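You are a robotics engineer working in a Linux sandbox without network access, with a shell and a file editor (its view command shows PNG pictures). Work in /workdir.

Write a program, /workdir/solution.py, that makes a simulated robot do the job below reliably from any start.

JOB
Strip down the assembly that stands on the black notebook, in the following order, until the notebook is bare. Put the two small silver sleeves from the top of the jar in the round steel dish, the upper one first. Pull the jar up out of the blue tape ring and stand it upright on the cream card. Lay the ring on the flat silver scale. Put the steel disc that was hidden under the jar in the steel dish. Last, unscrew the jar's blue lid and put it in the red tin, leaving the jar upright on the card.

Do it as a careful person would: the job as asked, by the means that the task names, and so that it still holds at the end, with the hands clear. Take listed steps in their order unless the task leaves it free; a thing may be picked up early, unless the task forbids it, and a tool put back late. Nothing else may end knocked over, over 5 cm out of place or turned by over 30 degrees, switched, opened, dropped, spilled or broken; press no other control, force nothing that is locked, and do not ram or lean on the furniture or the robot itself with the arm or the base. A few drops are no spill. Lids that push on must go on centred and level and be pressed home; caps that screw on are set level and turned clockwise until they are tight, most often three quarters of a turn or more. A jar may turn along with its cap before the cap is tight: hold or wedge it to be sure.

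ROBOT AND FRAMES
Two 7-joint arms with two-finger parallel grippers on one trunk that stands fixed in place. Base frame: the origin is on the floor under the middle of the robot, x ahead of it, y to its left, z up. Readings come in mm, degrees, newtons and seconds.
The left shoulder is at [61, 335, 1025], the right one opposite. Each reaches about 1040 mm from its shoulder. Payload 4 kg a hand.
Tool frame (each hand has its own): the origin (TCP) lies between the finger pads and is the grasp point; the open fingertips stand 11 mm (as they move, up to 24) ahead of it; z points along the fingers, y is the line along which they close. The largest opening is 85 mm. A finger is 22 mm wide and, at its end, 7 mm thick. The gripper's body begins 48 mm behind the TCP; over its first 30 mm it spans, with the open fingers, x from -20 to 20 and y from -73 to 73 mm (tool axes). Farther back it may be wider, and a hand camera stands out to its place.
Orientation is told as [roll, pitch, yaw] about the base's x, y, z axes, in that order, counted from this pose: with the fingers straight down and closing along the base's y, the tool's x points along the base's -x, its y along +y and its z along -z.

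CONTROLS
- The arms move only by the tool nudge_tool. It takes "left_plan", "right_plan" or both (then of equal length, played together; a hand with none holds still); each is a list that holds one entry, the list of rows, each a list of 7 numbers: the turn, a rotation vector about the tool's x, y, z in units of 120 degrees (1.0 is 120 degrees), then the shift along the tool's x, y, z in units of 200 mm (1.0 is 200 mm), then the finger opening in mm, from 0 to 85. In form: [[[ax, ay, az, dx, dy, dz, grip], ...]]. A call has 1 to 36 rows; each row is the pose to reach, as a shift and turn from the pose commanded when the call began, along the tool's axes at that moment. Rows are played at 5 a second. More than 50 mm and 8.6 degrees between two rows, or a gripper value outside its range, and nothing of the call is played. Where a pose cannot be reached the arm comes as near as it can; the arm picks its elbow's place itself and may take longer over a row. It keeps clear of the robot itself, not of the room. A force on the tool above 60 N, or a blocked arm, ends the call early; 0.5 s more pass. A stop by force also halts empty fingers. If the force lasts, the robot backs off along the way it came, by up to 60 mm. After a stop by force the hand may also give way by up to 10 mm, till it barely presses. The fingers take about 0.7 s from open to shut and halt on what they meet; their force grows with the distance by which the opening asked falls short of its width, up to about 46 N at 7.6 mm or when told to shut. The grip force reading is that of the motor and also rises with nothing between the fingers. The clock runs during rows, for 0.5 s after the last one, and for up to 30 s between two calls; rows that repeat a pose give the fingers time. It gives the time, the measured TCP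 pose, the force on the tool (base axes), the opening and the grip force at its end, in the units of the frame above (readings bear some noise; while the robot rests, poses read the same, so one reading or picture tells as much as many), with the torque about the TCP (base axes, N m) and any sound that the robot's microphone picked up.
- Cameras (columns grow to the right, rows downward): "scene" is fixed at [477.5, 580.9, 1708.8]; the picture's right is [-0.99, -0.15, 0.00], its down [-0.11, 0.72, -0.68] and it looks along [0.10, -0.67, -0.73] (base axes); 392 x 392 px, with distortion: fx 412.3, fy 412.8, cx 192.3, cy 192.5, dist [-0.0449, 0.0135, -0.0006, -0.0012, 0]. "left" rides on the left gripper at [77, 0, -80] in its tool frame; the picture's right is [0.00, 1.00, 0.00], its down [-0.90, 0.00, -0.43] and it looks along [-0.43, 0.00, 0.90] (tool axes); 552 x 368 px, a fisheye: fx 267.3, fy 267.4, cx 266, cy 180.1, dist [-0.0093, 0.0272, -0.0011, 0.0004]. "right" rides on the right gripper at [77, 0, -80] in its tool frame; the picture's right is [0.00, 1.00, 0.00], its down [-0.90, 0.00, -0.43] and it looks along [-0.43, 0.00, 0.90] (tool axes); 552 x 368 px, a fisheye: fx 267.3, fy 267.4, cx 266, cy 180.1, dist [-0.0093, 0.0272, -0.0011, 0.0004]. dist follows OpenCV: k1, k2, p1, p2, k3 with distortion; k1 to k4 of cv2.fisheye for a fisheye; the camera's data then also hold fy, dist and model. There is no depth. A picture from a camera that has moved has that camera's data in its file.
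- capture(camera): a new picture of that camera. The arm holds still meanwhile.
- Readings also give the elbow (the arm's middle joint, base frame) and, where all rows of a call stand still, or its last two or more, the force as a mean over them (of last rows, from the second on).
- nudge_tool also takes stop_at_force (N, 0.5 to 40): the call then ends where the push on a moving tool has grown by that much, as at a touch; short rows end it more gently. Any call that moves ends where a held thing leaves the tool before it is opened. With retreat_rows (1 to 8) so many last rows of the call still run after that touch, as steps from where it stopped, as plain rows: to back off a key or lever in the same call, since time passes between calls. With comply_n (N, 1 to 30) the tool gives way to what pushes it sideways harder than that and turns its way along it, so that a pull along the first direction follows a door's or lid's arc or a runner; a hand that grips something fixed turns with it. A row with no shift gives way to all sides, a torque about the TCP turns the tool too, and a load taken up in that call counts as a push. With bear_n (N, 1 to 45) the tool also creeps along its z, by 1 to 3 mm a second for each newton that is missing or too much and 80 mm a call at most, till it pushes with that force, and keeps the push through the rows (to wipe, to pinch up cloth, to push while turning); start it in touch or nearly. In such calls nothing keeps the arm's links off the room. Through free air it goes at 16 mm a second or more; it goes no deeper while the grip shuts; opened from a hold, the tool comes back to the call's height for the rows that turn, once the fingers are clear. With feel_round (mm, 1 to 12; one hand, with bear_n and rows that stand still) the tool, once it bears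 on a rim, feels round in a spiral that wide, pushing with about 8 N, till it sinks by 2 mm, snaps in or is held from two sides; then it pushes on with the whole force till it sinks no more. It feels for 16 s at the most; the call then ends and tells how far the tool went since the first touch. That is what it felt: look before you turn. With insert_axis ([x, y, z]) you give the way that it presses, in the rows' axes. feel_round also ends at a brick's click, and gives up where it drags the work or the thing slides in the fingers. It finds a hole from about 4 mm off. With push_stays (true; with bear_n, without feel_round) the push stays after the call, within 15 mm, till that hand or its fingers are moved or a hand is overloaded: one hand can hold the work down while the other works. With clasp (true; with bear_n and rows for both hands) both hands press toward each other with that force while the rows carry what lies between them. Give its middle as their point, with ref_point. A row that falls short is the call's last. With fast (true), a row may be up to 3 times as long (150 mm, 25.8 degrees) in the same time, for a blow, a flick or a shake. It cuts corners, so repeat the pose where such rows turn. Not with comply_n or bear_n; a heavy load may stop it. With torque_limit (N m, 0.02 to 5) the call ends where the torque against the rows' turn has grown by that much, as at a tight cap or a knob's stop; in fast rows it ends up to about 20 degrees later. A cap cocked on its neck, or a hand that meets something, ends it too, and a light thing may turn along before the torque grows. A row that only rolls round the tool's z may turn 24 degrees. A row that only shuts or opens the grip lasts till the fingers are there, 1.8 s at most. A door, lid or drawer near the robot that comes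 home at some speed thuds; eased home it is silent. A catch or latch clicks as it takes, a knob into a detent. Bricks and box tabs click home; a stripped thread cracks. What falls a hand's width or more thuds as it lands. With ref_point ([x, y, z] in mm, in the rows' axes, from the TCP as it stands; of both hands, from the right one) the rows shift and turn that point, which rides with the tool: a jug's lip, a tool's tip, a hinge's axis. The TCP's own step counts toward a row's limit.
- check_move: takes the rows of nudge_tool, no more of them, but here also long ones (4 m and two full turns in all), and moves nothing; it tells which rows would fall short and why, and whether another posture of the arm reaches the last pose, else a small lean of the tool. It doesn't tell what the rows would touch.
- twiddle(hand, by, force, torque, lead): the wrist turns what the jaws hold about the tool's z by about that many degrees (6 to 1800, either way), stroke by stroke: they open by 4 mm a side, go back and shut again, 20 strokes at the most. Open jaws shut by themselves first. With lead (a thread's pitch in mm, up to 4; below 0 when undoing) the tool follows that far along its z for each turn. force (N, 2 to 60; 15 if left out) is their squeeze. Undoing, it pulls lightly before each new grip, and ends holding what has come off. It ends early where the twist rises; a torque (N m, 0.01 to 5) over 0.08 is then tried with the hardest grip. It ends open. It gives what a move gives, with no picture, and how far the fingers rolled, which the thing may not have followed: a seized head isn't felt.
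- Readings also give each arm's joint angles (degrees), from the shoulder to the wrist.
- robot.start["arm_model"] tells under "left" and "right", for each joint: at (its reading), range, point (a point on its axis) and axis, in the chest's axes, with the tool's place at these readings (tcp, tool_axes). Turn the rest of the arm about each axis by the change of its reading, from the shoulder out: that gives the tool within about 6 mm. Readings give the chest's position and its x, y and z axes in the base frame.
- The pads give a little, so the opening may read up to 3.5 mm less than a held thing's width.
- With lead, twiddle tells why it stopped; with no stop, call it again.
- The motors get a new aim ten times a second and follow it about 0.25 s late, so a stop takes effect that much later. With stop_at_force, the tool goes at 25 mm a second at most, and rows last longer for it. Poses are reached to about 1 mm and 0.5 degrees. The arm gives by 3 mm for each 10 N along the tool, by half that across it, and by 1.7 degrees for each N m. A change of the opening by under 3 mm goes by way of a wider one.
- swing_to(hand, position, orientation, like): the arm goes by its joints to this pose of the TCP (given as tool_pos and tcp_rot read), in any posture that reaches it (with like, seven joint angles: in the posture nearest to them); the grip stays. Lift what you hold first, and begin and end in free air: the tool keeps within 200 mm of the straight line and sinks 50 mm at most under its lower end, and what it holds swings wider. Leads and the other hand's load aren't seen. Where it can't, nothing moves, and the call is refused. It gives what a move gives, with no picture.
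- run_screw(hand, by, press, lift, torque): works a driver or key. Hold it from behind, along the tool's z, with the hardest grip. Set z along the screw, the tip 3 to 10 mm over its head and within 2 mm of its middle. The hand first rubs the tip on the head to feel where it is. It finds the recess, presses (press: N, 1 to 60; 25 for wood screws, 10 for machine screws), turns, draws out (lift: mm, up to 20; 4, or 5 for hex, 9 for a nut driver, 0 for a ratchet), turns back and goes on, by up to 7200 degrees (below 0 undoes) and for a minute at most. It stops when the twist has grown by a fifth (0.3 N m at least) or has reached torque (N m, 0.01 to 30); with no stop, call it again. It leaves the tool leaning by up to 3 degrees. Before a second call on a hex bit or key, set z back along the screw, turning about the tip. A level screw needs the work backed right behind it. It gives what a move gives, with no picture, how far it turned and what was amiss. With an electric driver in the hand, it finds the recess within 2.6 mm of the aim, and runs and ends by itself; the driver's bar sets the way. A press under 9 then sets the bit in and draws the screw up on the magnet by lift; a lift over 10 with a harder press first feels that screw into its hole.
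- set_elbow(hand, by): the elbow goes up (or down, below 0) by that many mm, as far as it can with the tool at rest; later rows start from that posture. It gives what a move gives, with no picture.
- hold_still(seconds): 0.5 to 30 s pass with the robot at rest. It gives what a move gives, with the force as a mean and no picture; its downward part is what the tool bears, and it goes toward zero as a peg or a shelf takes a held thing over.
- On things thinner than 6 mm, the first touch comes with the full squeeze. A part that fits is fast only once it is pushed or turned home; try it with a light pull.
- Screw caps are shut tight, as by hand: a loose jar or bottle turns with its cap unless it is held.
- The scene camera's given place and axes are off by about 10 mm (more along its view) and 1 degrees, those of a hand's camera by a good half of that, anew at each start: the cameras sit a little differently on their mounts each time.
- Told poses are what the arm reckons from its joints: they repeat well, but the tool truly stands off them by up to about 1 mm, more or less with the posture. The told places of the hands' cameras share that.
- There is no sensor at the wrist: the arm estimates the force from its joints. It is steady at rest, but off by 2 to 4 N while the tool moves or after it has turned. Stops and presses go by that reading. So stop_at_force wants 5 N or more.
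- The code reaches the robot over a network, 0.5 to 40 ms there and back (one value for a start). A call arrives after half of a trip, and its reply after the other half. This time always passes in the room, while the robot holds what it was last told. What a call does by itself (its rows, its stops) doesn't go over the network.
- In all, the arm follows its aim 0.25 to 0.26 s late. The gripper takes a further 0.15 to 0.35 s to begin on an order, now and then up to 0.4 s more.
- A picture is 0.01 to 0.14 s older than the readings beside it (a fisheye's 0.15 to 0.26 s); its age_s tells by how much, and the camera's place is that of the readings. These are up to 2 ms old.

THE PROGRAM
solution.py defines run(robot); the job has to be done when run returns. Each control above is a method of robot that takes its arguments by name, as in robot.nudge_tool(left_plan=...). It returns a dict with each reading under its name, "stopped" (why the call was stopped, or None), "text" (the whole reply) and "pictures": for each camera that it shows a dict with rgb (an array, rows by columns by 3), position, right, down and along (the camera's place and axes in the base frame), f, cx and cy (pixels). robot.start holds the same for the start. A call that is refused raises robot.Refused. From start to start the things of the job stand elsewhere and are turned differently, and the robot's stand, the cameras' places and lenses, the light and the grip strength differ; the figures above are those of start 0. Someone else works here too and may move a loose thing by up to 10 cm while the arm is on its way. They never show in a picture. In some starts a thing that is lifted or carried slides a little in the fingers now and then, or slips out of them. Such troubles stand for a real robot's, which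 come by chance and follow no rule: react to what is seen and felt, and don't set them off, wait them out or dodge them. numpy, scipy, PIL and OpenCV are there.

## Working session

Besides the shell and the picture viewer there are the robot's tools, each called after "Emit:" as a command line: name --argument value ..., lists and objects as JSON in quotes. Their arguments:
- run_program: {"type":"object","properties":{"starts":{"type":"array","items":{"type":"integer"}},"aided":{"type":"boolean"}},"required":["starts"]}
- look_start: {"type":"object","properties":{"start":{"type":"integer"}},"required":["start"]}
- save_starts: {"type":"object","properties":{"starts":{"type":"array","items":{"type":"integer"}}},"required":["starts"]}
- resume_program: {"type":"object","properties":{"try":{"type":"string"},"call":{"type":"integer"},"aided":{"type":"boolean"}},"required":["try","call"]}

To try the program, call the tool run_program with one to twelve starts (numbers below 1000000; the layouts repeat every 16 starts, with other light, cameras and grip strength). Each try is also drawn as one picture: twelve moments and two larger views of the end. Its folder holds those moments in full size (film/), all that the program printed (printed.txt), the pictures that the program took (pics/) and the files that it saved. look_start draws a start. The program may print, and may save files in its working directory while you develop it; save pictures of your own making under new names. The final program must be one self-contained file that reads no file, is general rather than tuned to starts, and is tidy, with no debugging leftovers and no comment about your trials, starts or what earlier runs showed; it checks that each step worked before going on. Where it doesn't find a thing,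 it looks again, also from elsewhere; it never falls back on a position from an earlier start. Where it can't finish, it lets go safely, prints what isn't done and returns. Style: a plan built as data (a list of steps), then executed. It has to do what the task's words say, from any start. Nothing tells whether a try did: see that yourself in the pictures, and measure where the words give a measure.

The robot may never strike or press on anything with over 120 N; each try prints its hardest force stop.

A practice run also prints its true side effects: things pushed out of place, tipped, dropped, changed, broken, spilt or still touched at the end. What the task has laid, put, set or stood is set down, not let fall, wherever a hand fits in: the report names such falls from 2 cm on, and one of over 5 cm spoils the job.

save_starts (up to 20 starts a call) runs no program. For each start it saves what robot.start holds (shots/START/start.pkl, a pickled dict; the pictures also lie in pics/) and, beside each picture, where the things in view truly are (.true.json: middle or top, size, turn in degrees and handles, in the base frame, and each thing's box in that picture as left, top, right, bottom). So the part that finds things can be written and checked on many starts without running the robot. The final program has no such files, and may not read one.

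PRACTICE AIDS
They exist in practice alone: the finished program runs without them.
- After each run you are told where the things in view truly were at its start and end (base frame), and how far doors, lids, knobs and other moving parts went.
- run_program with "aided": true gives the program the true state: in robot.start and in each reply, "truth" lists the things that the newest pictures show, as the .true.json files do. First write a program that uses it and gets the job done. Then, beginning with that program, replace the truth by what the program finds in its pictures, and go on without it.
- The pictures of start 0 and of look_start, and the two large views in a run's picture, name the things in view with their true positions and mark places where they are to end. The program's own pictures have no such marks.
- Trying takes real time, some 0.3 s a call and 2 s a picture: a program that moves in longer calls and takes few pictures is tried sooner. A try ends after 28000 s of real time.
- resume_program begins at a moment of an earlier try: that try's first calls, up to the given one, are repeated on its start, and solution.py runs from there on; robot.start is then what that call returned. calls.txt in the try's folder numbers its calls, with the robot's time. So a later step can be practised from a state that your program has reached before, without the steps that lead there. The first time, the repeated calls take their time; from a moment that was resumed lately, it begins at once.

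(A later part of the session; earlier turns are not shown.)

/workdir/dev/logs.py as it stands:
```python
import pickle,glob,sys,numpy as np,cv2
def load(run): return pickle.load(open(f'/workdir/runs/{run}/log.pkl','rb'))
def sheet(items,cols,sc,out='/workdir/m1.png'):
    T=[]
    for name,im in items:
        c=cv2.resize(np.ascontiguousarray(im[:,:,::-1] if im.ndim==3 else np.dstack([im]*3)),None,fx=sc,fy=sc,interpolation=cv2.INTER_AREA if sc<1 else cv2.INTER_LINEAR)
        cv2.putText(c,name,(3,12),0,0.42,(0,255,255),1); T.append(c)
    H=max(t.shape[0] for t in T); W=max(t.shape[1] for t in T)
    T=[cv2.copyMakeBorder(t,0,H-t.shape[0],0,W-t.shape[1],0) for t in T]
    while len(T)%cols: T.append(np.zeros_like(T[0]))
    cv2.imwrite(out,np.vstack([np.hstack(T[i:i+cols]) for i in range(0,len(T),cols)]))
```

```bash
cd /workdir && sed -n 1,330p src/e_job.py
```

```text
# ------------------------------------------------------------------------------------------ the job

LOOKOUTS = ((600, 150, 1150), (570, 280, 1130), (600, 420, 1130), (630, 520, 1130), (660, 140, 1130), (520, 430, 1160))
ORBIT = ((0, 25, 80), (-50, 30, 0), (0, 38, 0), (50, 30, 0), (0, 18, 0), (0, 25, -80))     # turn, tilt, aside
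GLANCES = ((0, 0, 0), (0, 0, 70), (0, 90, 70), (0, -90, 70))    # from where to look again, as at a glare
CLEARANCE = 14.0            # kept above things on the way
NOOK = 26.8                 # a sleeve at the dish's wall stands this far from the middle
NOOK_ANGLE = 54.0           # between two sleeves side by side at the wall
DISC_SHIFT = 11.5           # the disc lies this far from the dish's middle, away from the sleeves
PAN_SHIFT = 18.0            # the scale's pan lies this far behind its middle


def cheapest(options):
    """The choice of least cost among (cost, choice) pairs, with its cost."""
    return min(options, key=lambda option: option[0])


class Job:
    def __init__(self, robot):
        self.robot, self.bench = robot, Bench()
        self.hands = Hand(robot, "left"), Hand(robot, "right")

    # Postures and ways

    def strain(self, hand, poses, opening, *without):
        """How far the hand would stick into things, or out of the free room, at these poses."""
        if not all(map(hand.reaches, poses)):
            return np.inf
        shape = np.vstack([HAND_BODY, *finger_parts(opening)])
        points = np.vstack([pose.carry(shape) for pose in poses])
        return max(points[:, 0].max() - self.bench.span()[1], 0) + self.bench.lift_needed(points, 3, *without)

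    def cramped(self, pose, opening, *without):
        """Whether something stands in the fingers' way at this pose."""
        return self.bench.lift_needed(pose.carry(np.vstack(finger_parts(opening))), 4, *without) > 8

    def posture(self, hand, kind, top, heading, tilt, firmness, *without):
        """The best pose that grips a thing at this top, near the given heading, with its cost."""
        def cost(pose):
            above = pose.moved(up=max(kind.grip.depth, 30) + CLEARANCE)
            if not hand.reaches(above.moved(back=-8)):
                return np.inf
            strain = self.strain(hand, [pose, above], kind.grip.wide, *without)
            cramped = self.cramped(pose, kind.grip.wide, *without)
            return firmness * abs(pose.heading - heading) + 2 * strain + 200 * cramped

        poses = [kind.grasp(top, heading + turn, tilt) for turn in range(-90, 91, 15)]
        return cheapest((cost(pose), pose) for pose in poses)

    def vantage(self, hand, point, distance=165.0, heading=None):
        """A pose from which the camera looks at a point."""
        heading = hand.radial(point) if heading is None else heading
        poses = [aimed(LENS + SIGHT * distance, point, heading, tilt) for tilt in range(25, 56, 5)]
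        return hand.within_reach(min(poses, key=lambda pose: pose.tilt + 2 * self.strain(hand, [pose], OPEN)))

    def course(self, hand, *stops):
        """The poses of a way through the stops, raised where that is needed to clear all things."""
        shape, line = np.vstack([HAND_BODY, *hand.parts(max(hand.width, hand.opening))]), [stops[0]]
        for stop in stops[1:]:
            line += line[-1].line_to(stop, 30, 7.4)
        heights = [pose.p[2] + self.bench.lift_needed(pose.carry(shape), CLEARANCE) for pose in line]
        raised = zip([*line, line[-1]], [*maximum_filter1d(heights, 3), heights[-1]])
        return [pose.moved(up=height - pose.p[2]) for pose, height in raised]

    def peril(self, hand, poses):
        """How far a load would hang over the bench's edge at these poses, or the hand be strained."""
        overhang = max(self.bench.span()[0] + 25 - min(pose.p[0] for pose in poses), 0)
        return 3 * overhang + 2 * self.strain(hand, poses, hand.width)

    def travel(self, hand, goal, opening=None):
        """Go to a pose, or as near above it as is clear. A load goes low, and round tall things if it can."""
        hand.opening = opening or hand.opening
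        if not hand.load:
            return hand.move(*self.course(hand, hand.pose, goal))
        start, options = hand.pose.moved(up=min(goal.p[2] - hand.pose.p[2], 0)), []
        for detour in sorted(range(-120, 151, 30), key=abs):
            bends = [start.toward(goal, part) + [detour, 0, 0] for part in (0.2, 0.8) if detour]
            poses = self.course(hand, start, *bends, goal)
            options.append((max(pose.p[2] for pose in poses) + abs(detour) / 10 + self.peril(hand, poses), poses))
        hand.move(*cheapest(options)[1])

    def park(self, hand):
        if hand.pose.p.tolist() != hand.rest.p.tolist():
            self.travel(hand, hand.rest, OPEN)
            hand.settle()

    def hand_for(self, goal):
        """The hand on the goal's side of the notebook; the other one gets out of its way."""
        hand, other = self.hands if self.bench[goal].top[1] > self.bench["notebook"].top[1] else self.hands[::-1]
        self.park(other)
        return hand

    # Finding things

    def unfold(self):
        for hand in self.hands:
            hand.move(Pose([430, 300 * hand.sign, 1180], -90 * hand.sign, 0), hand.rest)
            hand.settle()

    def scout(self, names, find, tolerance, rounds):
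        """Take pictures from some lookouts, and from more until several agree on each of the things."""
        sightings = {name: [] for name in names}
        for done, (x, y, z) in enumerate(LOOKOUTS, 1):
            for hand in self.hands:
                lookout = x, y * hand.sign, z
                self.travel(hand, Pose(lookout, 0, 27))
                hand.lookouts[lookout] = hand.look()
                for name in names:
                    sightings[name] += find(hand.view, name)
            places = {name: agreed(sightings[name], tolerance) for name in names}
            if done >= rounds and all(places.values()):
                return self.bench.update(places)
        raise Trouble("cannot find the " + ", ".join(name for name in names if not places[name]))

    def find_assembly(self):
        """Find the ring. The cameras' heights are not known well yet, so it is sought on three levels."""
        level = BENCH + KINDS["notebook"].height + KINDS["ring"].height

        def find(view, name):
            return [place for error in (-17, 0, 17) for place in view.sweep(KINDS[name], level + error, least=0.42)]

        self.scout(["ring"], find, tolerance=50, rounds=1)
        self.stack_up(at(self.bench["ring"].top, level))

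    def stack_up(self, top):
        """Note the ring with this top, and the things that stand on each other inside it."""
        self.bench["ring"] = Place(KINDS["ring"], top)
        level = self.bench["ring"].base
        for name in STACK:
            level += KINDS[name].height
            self.bench[name] = Place(KINDS[name], at(top, level))

    def calibrate(self):
        """Find the assembly, and learn from pictures taken round it how each camera sits on its mount."""
        self.find_assembly()
        for hand, other in (self.hands[::-1], self.hands):
            self.park(other)
            middle, views = self.bench["jar"].top, []
            for turn, tilt, aside in ORBIT:
                pose = aimed(LENS + SIGHT * 210 + [0, aside * hand.sign, 0], middle, hand.radial(middle) + turn, tilt)
                self.travel(hand, hand.within_reach(pose))
                views.append(hand.look())
            for names in (["upper sleeve"], ["upper sleeve", "ring"]):
                tracks = [[found for view in views for found in view.find(place.kind, place.top, 50, least=0.5)[:1]]
                          for place in map(self.bench.get, names)]
                hand.mount, miss = fit_mount(views, tracks) if min(map(len, tracks)) > 3 else (np.zeros(6), np.inf)
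            if miss > 0.6:
                raise Trouble(f"the {hand.side} camera's pictures of the assembly do not agree")
            self.stack_up(np.median([place.revised().top for place in tracks[1]], axis=0))

    def find_goals(self):
        def find(view, name):
            found = view.sweep(KINDS[name], BENCH + KINDS[name].height)
            return [place for place in found if (gap(place.top, self.bench["ring"].top) < 70) == (name == "notebook")]

        self.scout(FURNISHINGS, find, tolerance=12, rounds=3)

    def borne(self, name, kind, find):
        """What a search finds of a thing on the levels that may bear it."""
        levels = {BENCH, *(round(place.level_for(kind)) for place in self.bench.others(name))}
        return [place for level in levels for place in find(level + kind.height) if self.bench.admits(name, place)]

    def sight(self, view, name):
        """The thing in this picture, in the neighbourhood where it is believed to be."""
        believed, found = self.bench[name], []

        def merit(place):
            return place.quality - min(gap(place.top, believed.top), 30) / 200

        if not believed.kind.hollow:
            view = view.past([self.bench[other].body() for other in self.bench.contents(name)])
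        for kind in believed.kind.forms:
            if not kind.lying:
                near = at(believed.top, believed.base + kind.height)
                found += view.find(kind, near, 12, kind.least) + view.find(kind, near, 130)
            elif self.bench.stacked(believed.top) == [name]:
                found += self.borne(name, kind, lambda level: view.find(kind, at(believed.top, level), 35, kind.least))
        twins = self.bench.twins(name)
        found = [place for place in found if all(np.linalg.norm(place.top - twin.top) > 14 for twin in twins)]
        return max(found, key=merit, default=None)

    def seek(self, hand, name, lookout):
        """The sightings of a thing from a lookout, the likeliest first."""
        believed = self.bench[name]
        self.travel(hand, Pose(lookout, 0, hand.pose.tilt if hand.load else 27), None if hand.load else OPEN)
        view = hand.look().past([twin.body() for twin in self.bench.twins(name)])
        found = [] if believed.lost or believed.kind.lying else view.sweep(believed.kind, believed.top[2])
        for kind in () if name in FURNISHINGS else believed.kind.forms:
            changes = view.since(hand.lookouts[lookout])
            found += self.borne(name, kind, lambda level: changes.sweep(kind, level, FAIR))
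            found += [] if kind.lying else self.borne(name, kind, lambda level: view.sweep(kind, level))
        if believed.kind.looks is blue:
            blues = [place.body() for place in self.bench.others(name) if place.kind.looks is blue]
            found += view.past(blues).blotches(believed.kind)
        return sorted(found, key=lambda place: gap(place.top, believed.top) / 2000 - place.quality)

    def leads(self, hand, name):
        """The places where a thing may be: where it was, and then where it shows from one lookout or another."""
        believed = self.bench[name]
        tried = [] if believed.lost else [believed]
        yield from tried
        beside = believed.top[1] - (2 * hand.load.source.kind.grip.aside if hand.load else 0)
        for lookout in sorted(hand.lookouts, key=lambda lookout: abs(lookout[1] - beside)):
            fresh = (place for place in self.seek(hand, name, lookout)
                     if all(np.linalg.norm(place.top - other.top) > 8 for other in tried))
            for place in islice(fresh, 2):
                tried.append(place)
                yield place

    def glance(self, hand, name, pose):
        """A sighting of a thing from this pose, or else from one above or beside it."""
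        for shift in GLANCES:
            self.travel(hand, hand.within_reach(pose + shift) if any(shift) else pose, None if hand.load else OPEN)
            if found := self.sight(hand.look(), name):
                return found
        return None

    def follow(self, hand, name, stand):
        """Look at a thing from close by until it shows where it is believed to be, and tell whether it did."""
        for _ in range(4):
            believed = self.bench[name]
            found = self.glance(hand, name, stand() if stand else self.vantage(hand, believed.top))
            if not found:
                break
            self.bench.shift(name, found)
            if gap(found.top, believed.top) < 12:
                return True
        return False

    def unprop(self, hand, name):
        """If a fallen thing leans on the edge of another, push it off so that it lies flat."""
        place, prop = self.bench[name], self.bench.prop(name)
        if hand.load or not prop:
            return
        radius, steep = place.kind.outline.size, max(prop.top[2] - place.top[2], 0)
        out = max(map(way, range(0, 360, 10)), key=lambda out: prop.outside(place.top + out * 5))
        shift = out * (radius + 8 + steep - prop.outside(place.top))
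        behind, stroke = at(place.top, prop.top[2] + 4) - out * (radius + 22), shift + out * (14 + steep)
        starts = [aimed(HEEL, behind, hand.radial(behind) + turn, tilt)
                  for turn in (0, 40, -40, 80, -80) for tilt in range(15, 46, 5)]
        start = min(starts, key=lambda pose: pose.tilt + 2 * self.strain(hand, [pose, pose + stroke], 0, name))
        hand.opening = 0
        self.travel(hand, start.moved(up=45))
        hand.feel(start, force=6)
        hand.feel(hand.pose + stroke, force=10)
        hand.move(hand.pose + (UP * 45 - out * 10), step=12)
        self.bench[name] = replace(place, top=place.top + shift)

    def locate(self, hand, name, stand=None):
        """Make sure where a thing is, following it if it has moved."""
        before = Bench(self.bench)
        for lead in self.leads(hand, name):
            self.bench.shift(name, lead)
            self.unprop(hand, name)
            if self.follow(hand, name, stand):
                return
            self.bench.update(before)
        raise Trouble(f"cannot find the {name}")

    def arrived(self, name, goal):
        if name not in self.bench.contents(goal):
            return False
        kind = self.bench[goal].kind
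        return kind.hollow > 0 or gap(self.bench[name].top, self.spot(name, goal)) < kind.outline.half.min() / 4

    def check(self, hand, name, goal):
        """See that a thing is in or on its goal."""
        distance = max(165, 2.0 * self.bench[goal].kind.outline.size)
        self.locate(hand, goal, lambda: self.vantage(hand, self.bench[name].top, distance))
        for other in [other for other in self.bench.contents(goal) if other != name] + [name]:
            if found := self.sight(hand.view, other):
                self.bench[other] = found
            elif other == name:
                self.locate(hand, name)
        if not self.arrived(name, goal):
            raise Trouble(f"the {name} is not in its place")

    # Taking things and putting them down

    def crowding(self, name, goal):
        """The heading from what else lies in the goal toward the goal's middle, if anything does."""
        tops = [self.bench[other].top for other in self.bench.contents(goal) if other != name]
        return bearing(self.bench[goal].top - np.mean(tops, 0)) if tops else None

    def spot(self, name, goal):
        """The point on the goal's surface where a thing is to stand."""
        place, away = self.bench[goal], self.crowding(name, goal)
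        point = at(place.top, place.surface)
        if goal == "scale":
            return point + way((place.yaw + 90) % 180 - 90) * PAN_SHIFT
        return point + way(away) * DISC_SHIFT if name == "disc" and away is not None else point

    def landing(self, hand, name, kind, goal, tilt):
        """The pose that sets a thing down on its goal, with its cost."""
        top, away = self.spot(name, goal) + UP * kind.height, self.crowding(name, goal)
        heading, firmness = (hand.radial(top), 0.5) if away is None else (hand.facing(away, top), 3.0)
        return self.posture(hand, kind, top, heading, tilt, firmness, name, goal, *self.bench.contents(goal))

    def grasp_for(self, hand, name, place, goal, heading=None):
        """The grasp of least tilt with which the hand can both take a thing and set it down."""
        kind, radial = place.kind, hand.radial(place.top)
        if heading is not None:
            headings, firmness = [heading], 100.0
        elif kind.outline.round:
            headings, firmness = [radial], 0.5
        else:
            headings, firmness = radial + (place.yaw - radial) % 90 - np.array([0, 90, -90, 180]), 1.5
        options, stack = [], self.bench.stacked(place.top)
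        for tilt in np.arange(kind.grip.tilt, 46, 2.5):
            landing = self.landing(hand, name, kind, goal, tilt)[0]
            for heading in headings:
                cost, pose = self.posture(hand, kind, place.top, heading, tilt, firmness, *stack)
                options.append((tilt + cost + landing + abs(heading - radial) / 5, pose))
        cost, pose = cheapest(options)
        if cost == np.inf:
            raise Trouble(f"the {name} or the {goal} is out of reach")
        return pose

    def drag_clear(self, hand, name, grasp):
        """Press the shut fingers on a fallen thing and drag it away from what stands close round it."""
        place = self.bench[name]
        walls = [other for other in self.bench.others(name) if other.top[2] > place.base + 3]

        def room(shift):
            return sum(min(wall.outside(place.top + shift * part) for wall in walls) for part in (0.3, 1.0))

        if not walls or room(np.zeros(3)) < 0:
            return
        shift = max((way(heading) * 30 for heading in range(0, 360, 10)), key=room)
        pose = aimed(HEEL + [0, place.kind.grip.aside, 0], place.top, grasp.heading, grasp.tilt)
```

```bash
cd /workdir && sed -n 331,800p src/e_job.py; cat src/z_wrap.py
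```

```text
        hand.opening = 0
        self.travel(hand, pose.moved(up=35))
        hand.feel(pose.moved(up=-place.kind.height), step=2, force=6)
        hand.go(hand.pose, hand.pose + shift, step=3, bear_n=8)
        hand.move(hand.pose.moved(up=35), step=12)
        self.bench[name] = replace(place, top=place.top + shift)

    def take(self, hand, name, goal):
        place = self.bench[name]
        grip, pose = place.kind.grip, self.grasp_for(hand, name, place, goal)
        if self.cramped(pose, grip.wide, *self.bench.stacked(place.top)):
            self.drag_clear(hand, name, pose)
            raise Trouble(f"the fingers have no room round the {name}")
        self.travel(hand, pose.moved(up=grip.depth + CLEARANCE), grip.wide)
        if hand.feel(pose) > min(0.6 * grip.depth, 12):
            raise Trouble(f"the fingers met something above the {name}")
        if hand.fingers(0) < 5 and self.bench.stacked(place.top) == [name]:
            self.bench[name] = replace(place, lost=True)
        hand.confirm(grip.width)
        hand.hold(name, self.bench.pop(name))
        hand.move(hand.pose.moved(up=16), step=6)
        self.sidestep(hand)

    def sidestep(self, hand):
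        """Draw the load away from the jar if it is close beside it, so that it need not be carried over it."""
        jar, body = self.bench.get("jar"), hand.pose.carry(hand.load.body)
        if jar and body[:, 2].min() < jar.top[2] - 40 and (room := jar.outside(body).min()) < CLEARANCE + 4:
            shift = way(bearing(body.mean(0) - jar.top)) * (CLEARANCE + 8 - room)
            above = hand.pose.moved(up=self.bench.lift_needed(body + shift, 8, "jar"))
            hand.move(above, above + shift, step=8)

    @staticmethod
    def lower(hand, pose):
        """Lower the load until it rests, and tell how far above the expected pose that was."""
        hand.feel(pose.moved(up=8), step=6, force=7)
        early = np.inf
        for _ in range(3):
            hand.feel(pose.moved(up=-20), step=1.5, force=5)
            early, before = hand.pose.p[2] - pose.p[2], early
            # A touch that comes early counts only if it comes again at the same height.
            if early < 2 or early > before - 2:
                break
        return early

    def release(self, hand, top):
        """Let the load go where it rests with this top, and draw the fingers up clear of it."""
        name, kind = hand.load.name, hand.load.source.kind
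        hand.load, self.bench[name] = None, Place(kind, top)
        hand.fingers(kind.grip.loose)
        if (sunk := top[2] + 3 - hand.pose.lowest_tip(kind.grip.loose)) > 0:
            hand.move(hand.pose.moved(up=sunk), step=7)
        else:
            # Narrowing the fingers frees them from a vessel's rim and shows that the load has left them.
            hand.opening = kind.grip.width - 10
            hand.move(*[hand.pose.moved(up=4)] * 5)
            if hand.width > kind.grip.width - 5:
                hand.fingers(kind.grip.wide)
        hand.move(hand.pose.moved(up=25), step=12)

    def put(self, hand, name, goal):
        kind, tilt = hand.load.source.kind, hand.pose.tilt

        def landing():
            cost, pose = self.landing(hand, name, kind, goal, tilt)
            if cost == np.inf:
                raise Trouble(f"the {goal} is out of reach")
            return pose

        def stand():
            """From where the goal shows past the load, with the load kept well over the bench."""
            top, heading, options = self.spot(name, goal) + UP * kind.height, landing().heading, []
            for turn in sorted(range(-120, 121, 15), key=abs):
                pose = kind.grasp(top, heading + turn, max(tilt, 15)).moved(*kind.grip.peek)
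                options.append((abs(turn) + self.peril(hand, [pose]), pose))
            return cheapest(options)[1]

        self.locate(hand, goal, stand)
        place, planned = self.bench[goal], landing()
        hover = place.top[2] - kind.grip.dip - planned.lowest_tip(kind.grip.width)
        for ahead, aside in ((0, 0), (3, 0), (-3, 0), (0, 3), (0, -3)):
            shift = way(planned.heading) * ahead + way(planned.heading + 90) * aside
            pose = planned + shift
            self.travel(hand, pose.moved(up=place.kind.hollow + CLEARANCE))
            early = hand.feel(pose.moved(up=hover), step=3, force=6) if hover > 0 else self.lower(hand, pose)
            if early < min(kind.grip.depth, 18):
                return self.release(hand, self.spot(name, goal) + shift + UP * kind.height)
        raise Trouble(f"something is in the way of the {name}")

    def transfer(self, name, goal):
        """Bring a thing to its goal, unless it is there."""
        hand = self.hand_for(goal)
        if not hand.load and not self.arrived(name, goal):
            self.locate(hand, name)
            if not self.arrived(name, goal):
                self.take(hand, name, goal)
        if hand.load:
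            self.put(hand, name, goal)
        self.check(hand, name, goal)

    # Making room in the dish

    def shove(self, hand, name, goal, heading):
        """The poses between which the shut fingers draw a sleeve to the wall against a heading, with their cost."""
        sleeve = self.bench[name].top
        nook = at(self.bench[goal].top, sleeve[2]) - way(heading) * NOOK
        heading, options = hand.facing(bearing(sleeve - nook), sleeve), []
        behind, pressed = sleeve + way(heading) * (self.bench[name].kind.outline.size + 3), nook + way(heading) * 9.3
        for tilt in np.arange(10, 46, 2.5):
            down = way(heading) * np.tan(np.radians(tilt)) - UP
            start, end = (aimed(HEEL, point, heading, tilt) for point in (behind + 7.5 * down, pressed + 4.5 * down))
            strain = self.strain(hand, [start.moved(up=35), start, end], 0, goal, *self.bench.contents(goal))
            options.append((tilt + 2 * strain, (start, end, nook)))
        return cheapest(options)

    def nook_heading(self, hand, name, goal):
        """From where a sleeve is drawn to the wall: both sleeves are to stand side by side on the near side."""
        def cost(heading):
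            return self.shove(hand, name, goal, heading)[0]

        def beside(heading):
            return cheapest((cost(heading + turn), heading + turn) for turn in (-NOOK_ANGLE, NOOK_ANGLE))

        middle, sleeve, taken = self.bench[goal].top, self.bench[name].top, self.crowding(name, goal)
        if gap(sleeve, middle) > 14:
            return bearing(middle - sleeve)
        if taken is not None:
            return beside(taken)[1]
        headings = hand.radial(middle) + np.array([27, -27, 18, -18, 36, -36, 9, -9, 45, -45])
        return min(headings, key=lambda heading: 1.1 * cost(heading) + beside(heading)[0])

    def stow(self, name, goal):
        """Slide a sleeve to the dish's wall, so that the disc has room to lie flat."""
        hand = self.hand_for(goal)
        for _ in range(3):
            if not self.arrived(name, goal):
                self.transfer(name, goal)
            cost, (start, end, nook) = self.shove(hand, name, goal, self.nook_heading(hand, name, goal))
            if gap(self.bench[name].top, self.bench[goal].top) > NOOK - 2.5 or cost == np.inf:
                return
            hand.opening = 0
            self.travel(hand, start.moved(up=35))
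            if hand.feel(start, force=6) < 3:
                hand.feel(end, step=3, force=12)
                self.bench[name] = replace(self.bench[name], top=nook)
            hand.move(hand.pose.moved(back=-5), hand.pose.moved(up=32, back=-5), step=12)
            self.check(hand, name, goal)

    # Unscrewing

    def plan_strokes(self, holder, turner, jar):
        """The holder's pose round the jar, and the tilt and the headings between which the turner works."""
        options = []
        for turn in range(10, 71, 5):
            heading = holder.radial(jar.top) - holder.sign * turn
            clasp = aimed([0, 0, tip_lead(64)], at(jar.top, jar.base + 44) + way(heading) * 8, heading, 72)
            strain = self.strain(holder, [clasp, clasp + clasp.axes[:, 2] * -75], OPEN, "jar")
            for tilt in range(12, 37, 6):
                headings = [h for h in heading + holder.sign * 180 + np.arange(-45, 46, 5)
                            if turner.reaches(aimed([0, 0, tip_lead(54)], jar.top + UP * 20, h, tilt))]
                if len(headings) > 2 and abs(heading) <= 90:
                    cost = strain + abs(turn - 40) / 3 + tilt + 3600 / (headings[-1] - headings[0])
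                    options.append((cost, (clasp, tilt, headings[0], headings[-1])))
        cost, plan = cheapest(options + [(np.inf, None)])
        if cost == np.inf:
            raise Trouble("both hands cannot reach the jar")
        return plan

    def unscrew(self, name, goal):
        """Take the lid off the jar, which the other hand holds still, and keep it in the hand."""
        if self.bench[name].kind is OPEN_JAR:
            return
        turner = self.hand_for(goal)
        holder = next(hand for hand in self.hands if hand is not turner)
        self.locate(turner, name)
        jar = self.bench[name]
        clasp, tilt, first, last = self.plan_strokes(holder, turner, jar)
        behind = clasp.axes[:, 2] * -75

        def watch():
            return self.vantage(turner, self.bench[name].top, 200, first)

        self.travel(turner, watch())
        self.travel(holder, clasp + behind, OPEN)
        try:
            self.locate(turner, name, watch)
            if gap(self.bench[name].top, jar.top) > 6 or holder.feel(clasp, step=6) > 3:
                raise Trouble("the jar is no longer where it was")
            holder.squeeze(jar.kind.grip.width)
            self.locate(turner, name, watch)
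            self.twist_off(turner, name, goal, tilt, first, last)
            holder.feel(holder.pose.moved(up=-5), step=1, force=5)
        except Trouble:
            if not turner.load:
                self.withdraw(turner)
            raise
        finally:
            holder.fingers(OPEN)
            holder.move(clasp + behind, step=12)
            self.park(holder)

    def twist_off(self, hand, name, goal, tilt, first, last):
        jar, kind = self.bench[name], KINDS["lid"]

        def stroke(heading, turned):
            """The grip on the lid, which rises on its thread by 3 mm a turn."""
            return aimed([0, 0, tip_lead(kind.grip.width)], jar.top + UP * (min(turned, 480) / 120 - 10), heading, tilt)

        turned = 0.0
        self.travel(hand, stroke(first, 0).moved(up=28), kind.grip.wide)
        for target in (350, 530, 710, 890):
            if hand.feel(stroke(first, turned)) > 3:
                raise Trouble("the fingers met something above the lid")
            while turned < target:
                hand.squeeze(kind.grip.width)
                hand.move(*(stroke(h, turned + h - first) for h in np.linspace(first, last, 14)[1:]))
                turned += last - first
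                hand.fingers(kind.grip.wide)
                hand.move(*(stroke(h, turned) for h in np.linspace(last, first, 14)[1:]))
            lid = Place(kind, jar.top + UP * 4)
            hand.move(self.grasp_for(hand, name, lid, goal, first), step=10)
            hand.squeeze(kind.grip.width)
            if hand.feel(hand.pose.moved(up=14), step=2, force=6) < 1:
                self.bench[name] = Place(OPEN_JAR, at(jar.top, jar.base + OPEN_JAR.height))
                hand.hold("lid", replace(lid, top=lid.top + UP * 14))
                return hand.move(hand.pose.moved(up=15, back=15), step=8)
            hand.fingers(kind.grip.wide)
        raise Trouble("the lid does not come off")

    # Running the plan

    def withdraw(self, hand):
        """Get a hand empty and clear: what it still holds goes back where it came from."""
        load = hand.load
        if load and hand.holds():
            self.travel(hand, load.grasp.moved(up=CLEARANCE))
            self.lower(hand, load.grasp)
            self.release(hand, load.source.top)
        elif load:
            middle, kind = hand.pose.carry(load.body).mean(0), load.source.kind
            top = at(middle, self.bench.ground(kind, middle) + kind.height)
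            hand.load, self.bench[load.name] = None, Place(kind, top, lost=True)
        elif hand.opening == 0 and hand.width > 5:
            hand.fingers(min(hand.width + 8, OPEN))
        if hand.pose.p[2] < 1080:
            hand.go(hand.within_reach(hand.pose.moved(up=60)), step=12)

    def recover(self):
        for hand in self.hands:
            for _ in range(2):
                try:
                    self.withdraw(hand)
                    break
                except Exception as trouble:
                    print(f"Could not clear the {hand.side} hand: {trouble}")

    def rest(self):
        for hand in self.hands:
            self.park(hand)

    def carry_out(self, step):
        """Do a step and tell whether it worked. Whatever goes wrong, the hands are cleared before the next try."""
        for _ in range(TRIES):
            try:
                step.action(self, *step.things)
                return True
            except Exception as trouble:
                print(f"While trying to {step.aim}: {trouble}")
                self.recover()
        return False


@dataclass(frozen=True)
class Step:
    aim: str
    action: Callable
    things: tuple = ()


PLAN = [
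    Step("bring the hands over the bench", Job.unfold),
    Step("find the assembly", Job.calibrate),
    Step("find where its parts are to go", Job.find_goals),
    Step("put the upper sleeve in the dish", Job.transfer, ("upper sleeve", "dish")),
    Step("slide the upper sleeve aside", Job.stow, ("upper sleeve", "dish")),
    Step("put the lower sleeve in the dish", Job.transfer, ("lower sleeve", "dish")),
    Step("slide the lower sleeve aside", Job.stow, ("lower sleeve", "dish")),
    Step("stand the jar on the card", Job.transfer, ("jar", "card")),
    Step("lay the ring on the scale", Job.transfer, ("ring", "scale")),
    Step("put the disc in the dish", Job.transfer, ("disc", "dish")),
    Step("unscrew the lid", Job.unscrew, ("jar", "tin")),
    Step("put the lid in the tin", Job.transfer, ("lid", "tin")),
    Step("leave the jar upright on the card", Job.transfer, ("jar", "card")),
    Step("draw the hands back", Job.rest),
]


def run(robot):
    job = Job(robot)
    for done, step in enumerate(PLAN):
        if not job.carry_out(step):
            job.carry_out(PLAN[-1])
            print("Not done: " + "; ".join(step.aim for step in PLAN[done:-1] or PLAN[-1:]))
            return
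    print("The job is done.")


# ======== DEV WRAPPER
import pickle, time, traceback
_run = run
JOB = []; TR = open('trace.txt', 'w'); LOG = []; TRUTH = {}; NOW = [0.0]; STEP = ['']
TN = {'jar': 'sample jar', 'dish': 'steel dish', 'tin': 'reject tin', 'card': 'route card', 'ring': 'masking tape', 'disc': 'steel disc',
      'lid': 'jar lid', 'scale': 'parts scale', 'notebook': 'notebook', 'upper sleeve': 'aluminium spacer', 'lower sleeve': 'aluminium spacer'}
def T(*a):
    print(f'{NOW[0]:6.1f}', *a, file=TR); TR.flush()
class Spy:
    def __init__(s, r): s.r = r; s.start = r.start; s.Refused = r.Refused; s.n = 0; s.last = r.start
    def __getattr__(s, k):
        def f(**kw):
            L = getattr(s.r, k)(**kw); s.n += 1; NOW[0] = L.get('time_s', NOW[0]); s.last = L
            ex = [l for l in L['text'].split('\n') if l.strip() and not l.startswith(('left_', 'right_', 'chest', 'time_s')) and 'allow a turn' not in l and 'as much as was asked' not in l]
            if k == 'nudge_tool' and ex or k != 'nudge_tool' and L.get('stopped'): T('TEXT', s.n, k, ex, L['stopped'])
            if k == 'swing_to': T('SWING', kw['hand'], L[kw['hand'] + '_tool_pos'], L[kw['hand'] + '_joint angles'])
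            if k == 'capture':
                for t in L.get('truth', []):
                    if 'centre' in t and t['name'] in ('steel dish', 'reject tin', 'route card', 'parts scale', 'notebook'):
                        c = np.array(t['centre'], float)
                        if t['name'] in TRUTH and np.linalg.norm(TRUTH[t['name']] - c) > 4: T('MOVED', t['name'], TRUTH[t['name']], c)
                        TRUTH[t['name']] = c
            return L
        return f
_play = Hand.play
def play(h, poses, **o):
    ok = None
    try:
        ok = _play(h, poses, **o); return ok
    finally:
        L, s, p = h.reply, h.side, poses[-1]
        T(f"#{h.robot.n} {s[0]} n{len(poses)} {np.round(p.p,1)} h{p.heading:.0f} t{p.tilt:.0f} o{h.opening:.0f} -> {L[s+'_tool_pos']} F{L[s+'_wrist_force']} w{L[s+'_grip_width']} q{np.round(L[s+'_joint angles']).astype(int).tolist()}", '' if ok else ('touch' if L['stopped'] and 'stop_at_force' in o else 'SHORT') + ' ' + str(L['stopped'])[:90])
Hand.play = play
_look = Hand.look
def look(h):
    v = _look(h); p, axes = h.measured(); v.idx = len(LOG)
    LOG.append(dict(tag=STEP[0], side=h.side, pic=v.lens, truth=h.robot.last.get('truth', []), tcp=p, axes=axes, width=h.width, mount=h.mount,
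                    hidden=[p + part @ axes.T for part in h.parts(h.width)], load=h.load and h.load.name, call=h.robot.n, sights=[]))
    return v
Hand.look = look
def err(name, place, truth):
    n = 'jar lid' if name == 'jar' and place.kind is KINDS['jar'] else TN[name]
    c = [np.array([*t['centre'][:2], t['foot_top_z'][1]]) for t in truth if t['name'] == n]
    return min((place.top - q for q in c), key=np.linalg.norm).round(1) if c else None
_sight = Job.sight
def sight(j, view, name):
    f = _sight(j, view, name); b = j.bench[name]; e = LOG[view.idx]
    e['sights'].append((name, b.top, f and (f.top, f.yaw, f.quality)))
    T('SIGHT', view.idx, name, 'NONE' if f is None else f'{f.top.round(1)} q{f.quality:.2f} moved{gap(f.top,b.top):.1f} err{err(name,f,e["truth"])}', 'LYING' if f and f.kind is LYING_SLEEVE else '')
    return f
Job.sight = sight
_seek = Job.seek
def seek(j, hand, name, y):
    t = time.process_time(); f = _seek(j, hand, name, y); e = LOG[-1]; e['seek'] = (name, hand.lookouts[y].idx, {n: (p.top, p.yaw, p.lost) for n, p in j.bench.items()})
    T('SEEK', len(LOG) - 1, name, f'{time.process_time()-t:.1f}s', [(p.top.round().astype(int).tolist(), round(float(p.quality), 2), p.kind is LYING_SLEEVE) for p in f[:3]], 'true', [(t['centre'], t['tilt']) for t in e['truth'] if t['name'] == TN[name]]); return f
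Job.seek = seek
_unprop = Job.unprop
def unprop(j, hand, name):
    if j.bench.prop(name) and not hand.load: T('UNPROP', name, j.bench[name].top.round())
    _unprop(j, hand, name)
Job.unprop = unprop
_fit = fit_mount
def fit_mount(views, tracks):
    m, miss = _fit(views, tracks); T('MOUNT', m.round(2), round(miss, 2), [len(t) for t in tracks]); return m, miss
_lower = Job.lower
def lower(hand, pose):
    e = _lower(hand, pose); T('LOWER', round(e, 1)); return e
Job.lower = staticmethod(lower)
_carry = Job.carry_out
def carry_out(j, step):
    JOB[:] = [j]; STEP[0] = step.aim; T('STEP', step.aim); ok = _carry(j, step)
    if step.action is Job.find_goals and ok: T('SURVEY', {n: (p.top[:2].round().tolist(), round(float(p.quality), 2)) for n, p in j.bench.items() if n not in STACK})
    return ok
Job.carry_out = carry_out
_rec = Job.recover
def recover(j):
    import sys; T('TROUBLE', repr(sys.exc_info()[1])); _rec(j)
Job.recover = recover
DROP = @DROP@
_take = Job.take
def take(j, hand, name, goal):
    if DROP.get('drag') and name not in DRAGGED and j.bench[name].base < 914 and name != 'ring':
        DRAGGED.append(name); p = j.bench[name]; T('DRAG', name, p.top.round())
        j.drag_clear(hand, name, j.grasp_for(hand, name, p, goal)); T('DRAGGED to', j.bench[name].top.round()); raise Trouble('dragged')
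    _take(j, hand, name, goal)
Job.take = take; DRAGGED = []
_move = Hand.move
def move(h, *stops, **o):
    left = DROP.get(h.load.name, 0) if h.load else 0
    if left and len(stops) > 5 and h.opening == 0:
        DROP[h.load.name] -= 1
        poses = [h.pose]
        for stop in stops: poses += poses[-1].line_to(stop, o.get('step', 35), 7.5)
        k = RNG.integers(2, len(poses))
        if h.load.name in ('ring', 'disc', 'lid'):
            R = h.load.source.kind.outline.size; b = JOB[0].bench
            ks = [i for i in range(2, len(poses)) if any(-0.3 * R < b[n].outside(poses[i].carry(h.load.body).mean(0)) < 0.7 * R for n in ('notebook', 'scale', 'tin', 'dish'))]
            ks = [i for i in ks if b['tin'].outside(poses[i].carry(h.load.body).mean(0)) < 0.7 * R] or ks
            k = RNG.choice(ks) if ks and RNG.random() < 0.6 else k
            poses = poses[:k + 1] + [poses[k]] * 6; k += 2
        poses = poses[1:k + 6]; origin, frame = h.aim; w = min(h.width + 5, 85)
        T('DROP', h.load.name, k, poses[min(k, len(poses)) - 1].p.round())
        rows = [[*(Rotation.from_matrix(frame.T @ p.axes).as_rotvec(degrees=True) / 120).tolist(), *(frame.T @ (p.p - origin) / 200).tolist(), float(w if i >= k - 1 else 0)] for i, p in enumerate(poses)]
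        h.reply = h.robot.nudge_tool(**{f'{h.side}_plan': [rows[:36]]}); h.aim = h.measured(); h.pose = Pose(h.aim[0], poses[-1].heading, poses[-1].tilt)
        h.play([h.pose] * 3)
    _move(h, *stops, **o)
Hand.move = move
def run(robot):
    global RNG
    RNG = np.random.default_rng(int(robot.start['pictures']['left']['rgb'].sum()))
    PLAN[:] = @PLAN@
    try: _run(Spy(robot))
    except Exception: T('CRASH', traceback.format_exc()); print(traceback.format_exc()[-600:])
    finally: pickle.dump(LOG, open('log.pkl', 'wb'))
```

```bash
cd /workdir && ls; ls -d tries/* runs/* 2>/dev/null | tail -20; cat dev/rv.py; cat dev/su.py; cat dev/mock.py; cat dev/show.py
```

```text
__pycache__
build.sh
dev
m1.png
m2.png
m_scene.png
pics
runs
shots
solution.py
src
start0
summ.py
trace.txt
runs/024_start136
runs/024_start137
runs/024_start138
runs/024_start139
runs/025_start140
runs/025_start141
runs/025_start142
runs/025_start143
runs/025_start144
runs/025_start145
runs/025_start146
runs/025_start147
runs/025_start148
runs/025_start149
runs/025_start150
runs/025_start151
runs/026_start149
runs/026_start151
runs/026_start153
runs/026_start157
import sys,os,time,glob,pickle; sys.path.insert(0,'/workdir/dev')
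from main import *
from logs import load,sheet
TN = {'jar': 'sample jar', 'dish': 'steel dish', 'tin': 'reject tin', 'card': 'route card', 'ring': 'masking tape', 'disc': 'steel disc',
      'lid': 'jar lid', 'scale': 'parts scale', 'notebook': 'notebook', 'upper sleeve': 'aluminium spacer', 'lower sleeve': 'aluminium spacer'}
def view(e,mount=None): return View(e['pic'],e['mount'] if mount is None else mount,e['hidden'])
def cands(v,kind,near,span):
    for top,yaw,score in v.search(kind.outline,near,span):
        top,yaw,sw=v.refine(kind.outline,top,yaw); fit=v.rate(kind.outline,top,yaw,sw); p=Place(kind,top,yaw)
        c=[v.tint(p.edge(s)) for s in(kind.inset,.1,1.2)]
        print('   ',top.round(1),f'yaw{yaw:.0f} s{score:.2f} f{fit:.2f} q{(score+2*fit)/3:.2f} sw{sw:.1f}',c[0].round(2),c[1].mean().round(2),c[2].mean().round(2),kind.looks(*c))
def crop(v,c,r,n=300,mask=True):
    g=np.stack(np.meshgrid(np.linspace(r,-r,n),np.linspace(r,-r,n),indexing='ij'),-1)+c[:2]
    im,seen=v.sample(lifted(g,c[2])); im=im.clip(0,255)
    if mask: im[~seen]=im[~seen]*0.6+[0,60,0]
    return im.astype(np.uint8)
import sys,re,glob,numpy as np
for d in sorted(sum((glob.glob(f'/workdir/runs/{a}*') for a in sys.argv[1:]),[])):
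    try: L=open(d+'/trace.txt').read().split('\n')
    except Exception: continue
    low=[];big=[];odd=[];lw=[];mt=[];lid=''
    for l in L:
        m=re.search(r'SIGHT (\d+) ([a-z ]+) (\[.*?\]) q([\d.]+) moved([\d.]+) err(None|\[.*?\])',l)
        if m:
            n=m[2].replace(' sleeve',''); 
            if float(m[4])<0.6: low.append(f'{n}#{m[1]}:{m[4]}')
            if m[6]!='None':
                e=np.array(m[6].strip('[]').split(),float)
                if np.hypot(*e[:2])>2.2 or abs(e[2])>2: big.append(f'{n}#{m[1]}:{e.tolist()}')
            if float(m[5])>5: odd.append(f'moved {n}#{m[1]}:{m[5]}')
            if n=='lid': lid=f'lid q{m[4]} {m[6]}'
        elif 'LOWER' in l: lw.append(l.split()[-1])
        elif 'MOUNT' in l: mt.append(l.split(']',1)[1].strip())
        elif re.search('NONE|SEEK|SOUGHT|TROUBLE|SHORT|TEXT|MOVED|CRASH|UNPROP|DROP|SWING',l): odd.append(re.sub(r'\s+',' ',l.strip())[:230])
    print('==',d.split('/')[-1],*mt,'| lower',*lw,'|',lid)
    if low: print('   low',*low[:14])
    if big: print('   big',*big[:10])
    for o in odd[:14]: print('   ',o)
import sys,json,glob,pickle,time; sys.path.insert(0,'/workdir/dev')
from rv import *
class R:
    class Refused(Exception): pass
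def mk(n):
    r=R(); r.start=pickle.load(open(f'/workdir/shots/{n}/start.pkl','rb')); j=Job(r); T={}
    for f in glob.glob(f'/workdir/shots/{n}/pics/*.true.json'):
        d=json.load(open(f)); d=d if isinstance(d,list) else d.get('things',d)
        for t in d:
            if 'centre' in t: T[t['name']]=t
    ring=np.array(T['masking tape']['centre'],float)
    j.stack_up(at(ring,938))
    for k in FURNISHINGS:
        t=T.get(TN[k]) or {'centre':ring+[0,-360*(k=='scale'),0],'yaw':-90}
        j.bench[k]=Place(KINDS[k],at(t['centre'],900+KINDS[k].height),t['yaw']+90*(k in ('notebook','scale')))
    return j
if __name__=='__main__':
  for n in range(16):
    j=mk(n); out=[]
    def play(h,poses,**o): h.pose=poses[-1]; h.reply={**h.reply,'stopped':None,h.side+'_grip_width':h.opening or W[0]}; REC.append((h.load and h.load.name,poses)); return True
    Hand.play=play; Hand.settle=lambda h:None; W=[0]; REC=[]
    j.locate=lambda hand,name,stand=None: j.travel(hand,stand() if stand else j.vantage(hand,j.bench[name].top))
    j.lower=lambda hand,pose:(hand.move(pose),0)[1]
    for h in j.hands: h.pose=h.rest
    for name,goal in (('upper sleeve','dish'),('lower sleeve','dish'),('jar','card'),('ring','scale'),('disc','dish')):
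        h=j.hand_for(goal); W[0]=KINDS[name].grip.width; j.take(h,name,goal); REC.clear(); t=time.time(); j.put(h,name,goal)
        P=np.array([p.p for p in REC[0][1]]); a,b=P[0],P[-1]; u=(b-a)[:2]/np.linalg.norm((b-a)[:2]); dev=(P[:,:2]-a[:2])@[u[1],-u[0]]
        out.append(f"{name[:2]} z{P[:,2].max():.0f} d{dev[abs(dev).argmax()]:.0f} x{P[:,0].min():.0f} h{REC[0][1][-1].heading:.0f} {time.time()-t:.1f}s")
    print(n,j.bench['card'].top[:2].round(),' | '.join(out))
import sys; sys.path.insert(0,'/workdir/dev')
import pickle,cv2,numpy as np
def show(items,out='/workdir/m1.png',cols=2,scale=1.0):
    ims=[]
    for run,i in items:
        e=pickle.load(open(f'/workdir/runs/{run}/log.pkl','rb'))[i]
        im=np.ascontiguousarray(e['pic']['rgb']).copy()
        if scale!=1: im=cv2.resize(im,None,fx=scale,fy=scale,interpolation=cv2.INTER_CUBIC)
        cv2.putText(im,f'{run} #{i}',(5,15),0,0.5,(255,255,0),1); ims.append(im)
    while len(ims)%cols: ims.append(np.zeros_like(ims[0]))
    cv2.imwrite(out,np.vstack([np.hstack(ims[i:i+cols]) for i in range(0,len(ims),cols)])[...,::-1])
if __name__=='__main__':
    items=[]
    for a in sys.argv[1:]:
        r,idx=a.split(':'); items+=[(r,int(i)) for i in idx.split(',')]
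    show(items,cols=2 if len(items)<=4 else 3)
```

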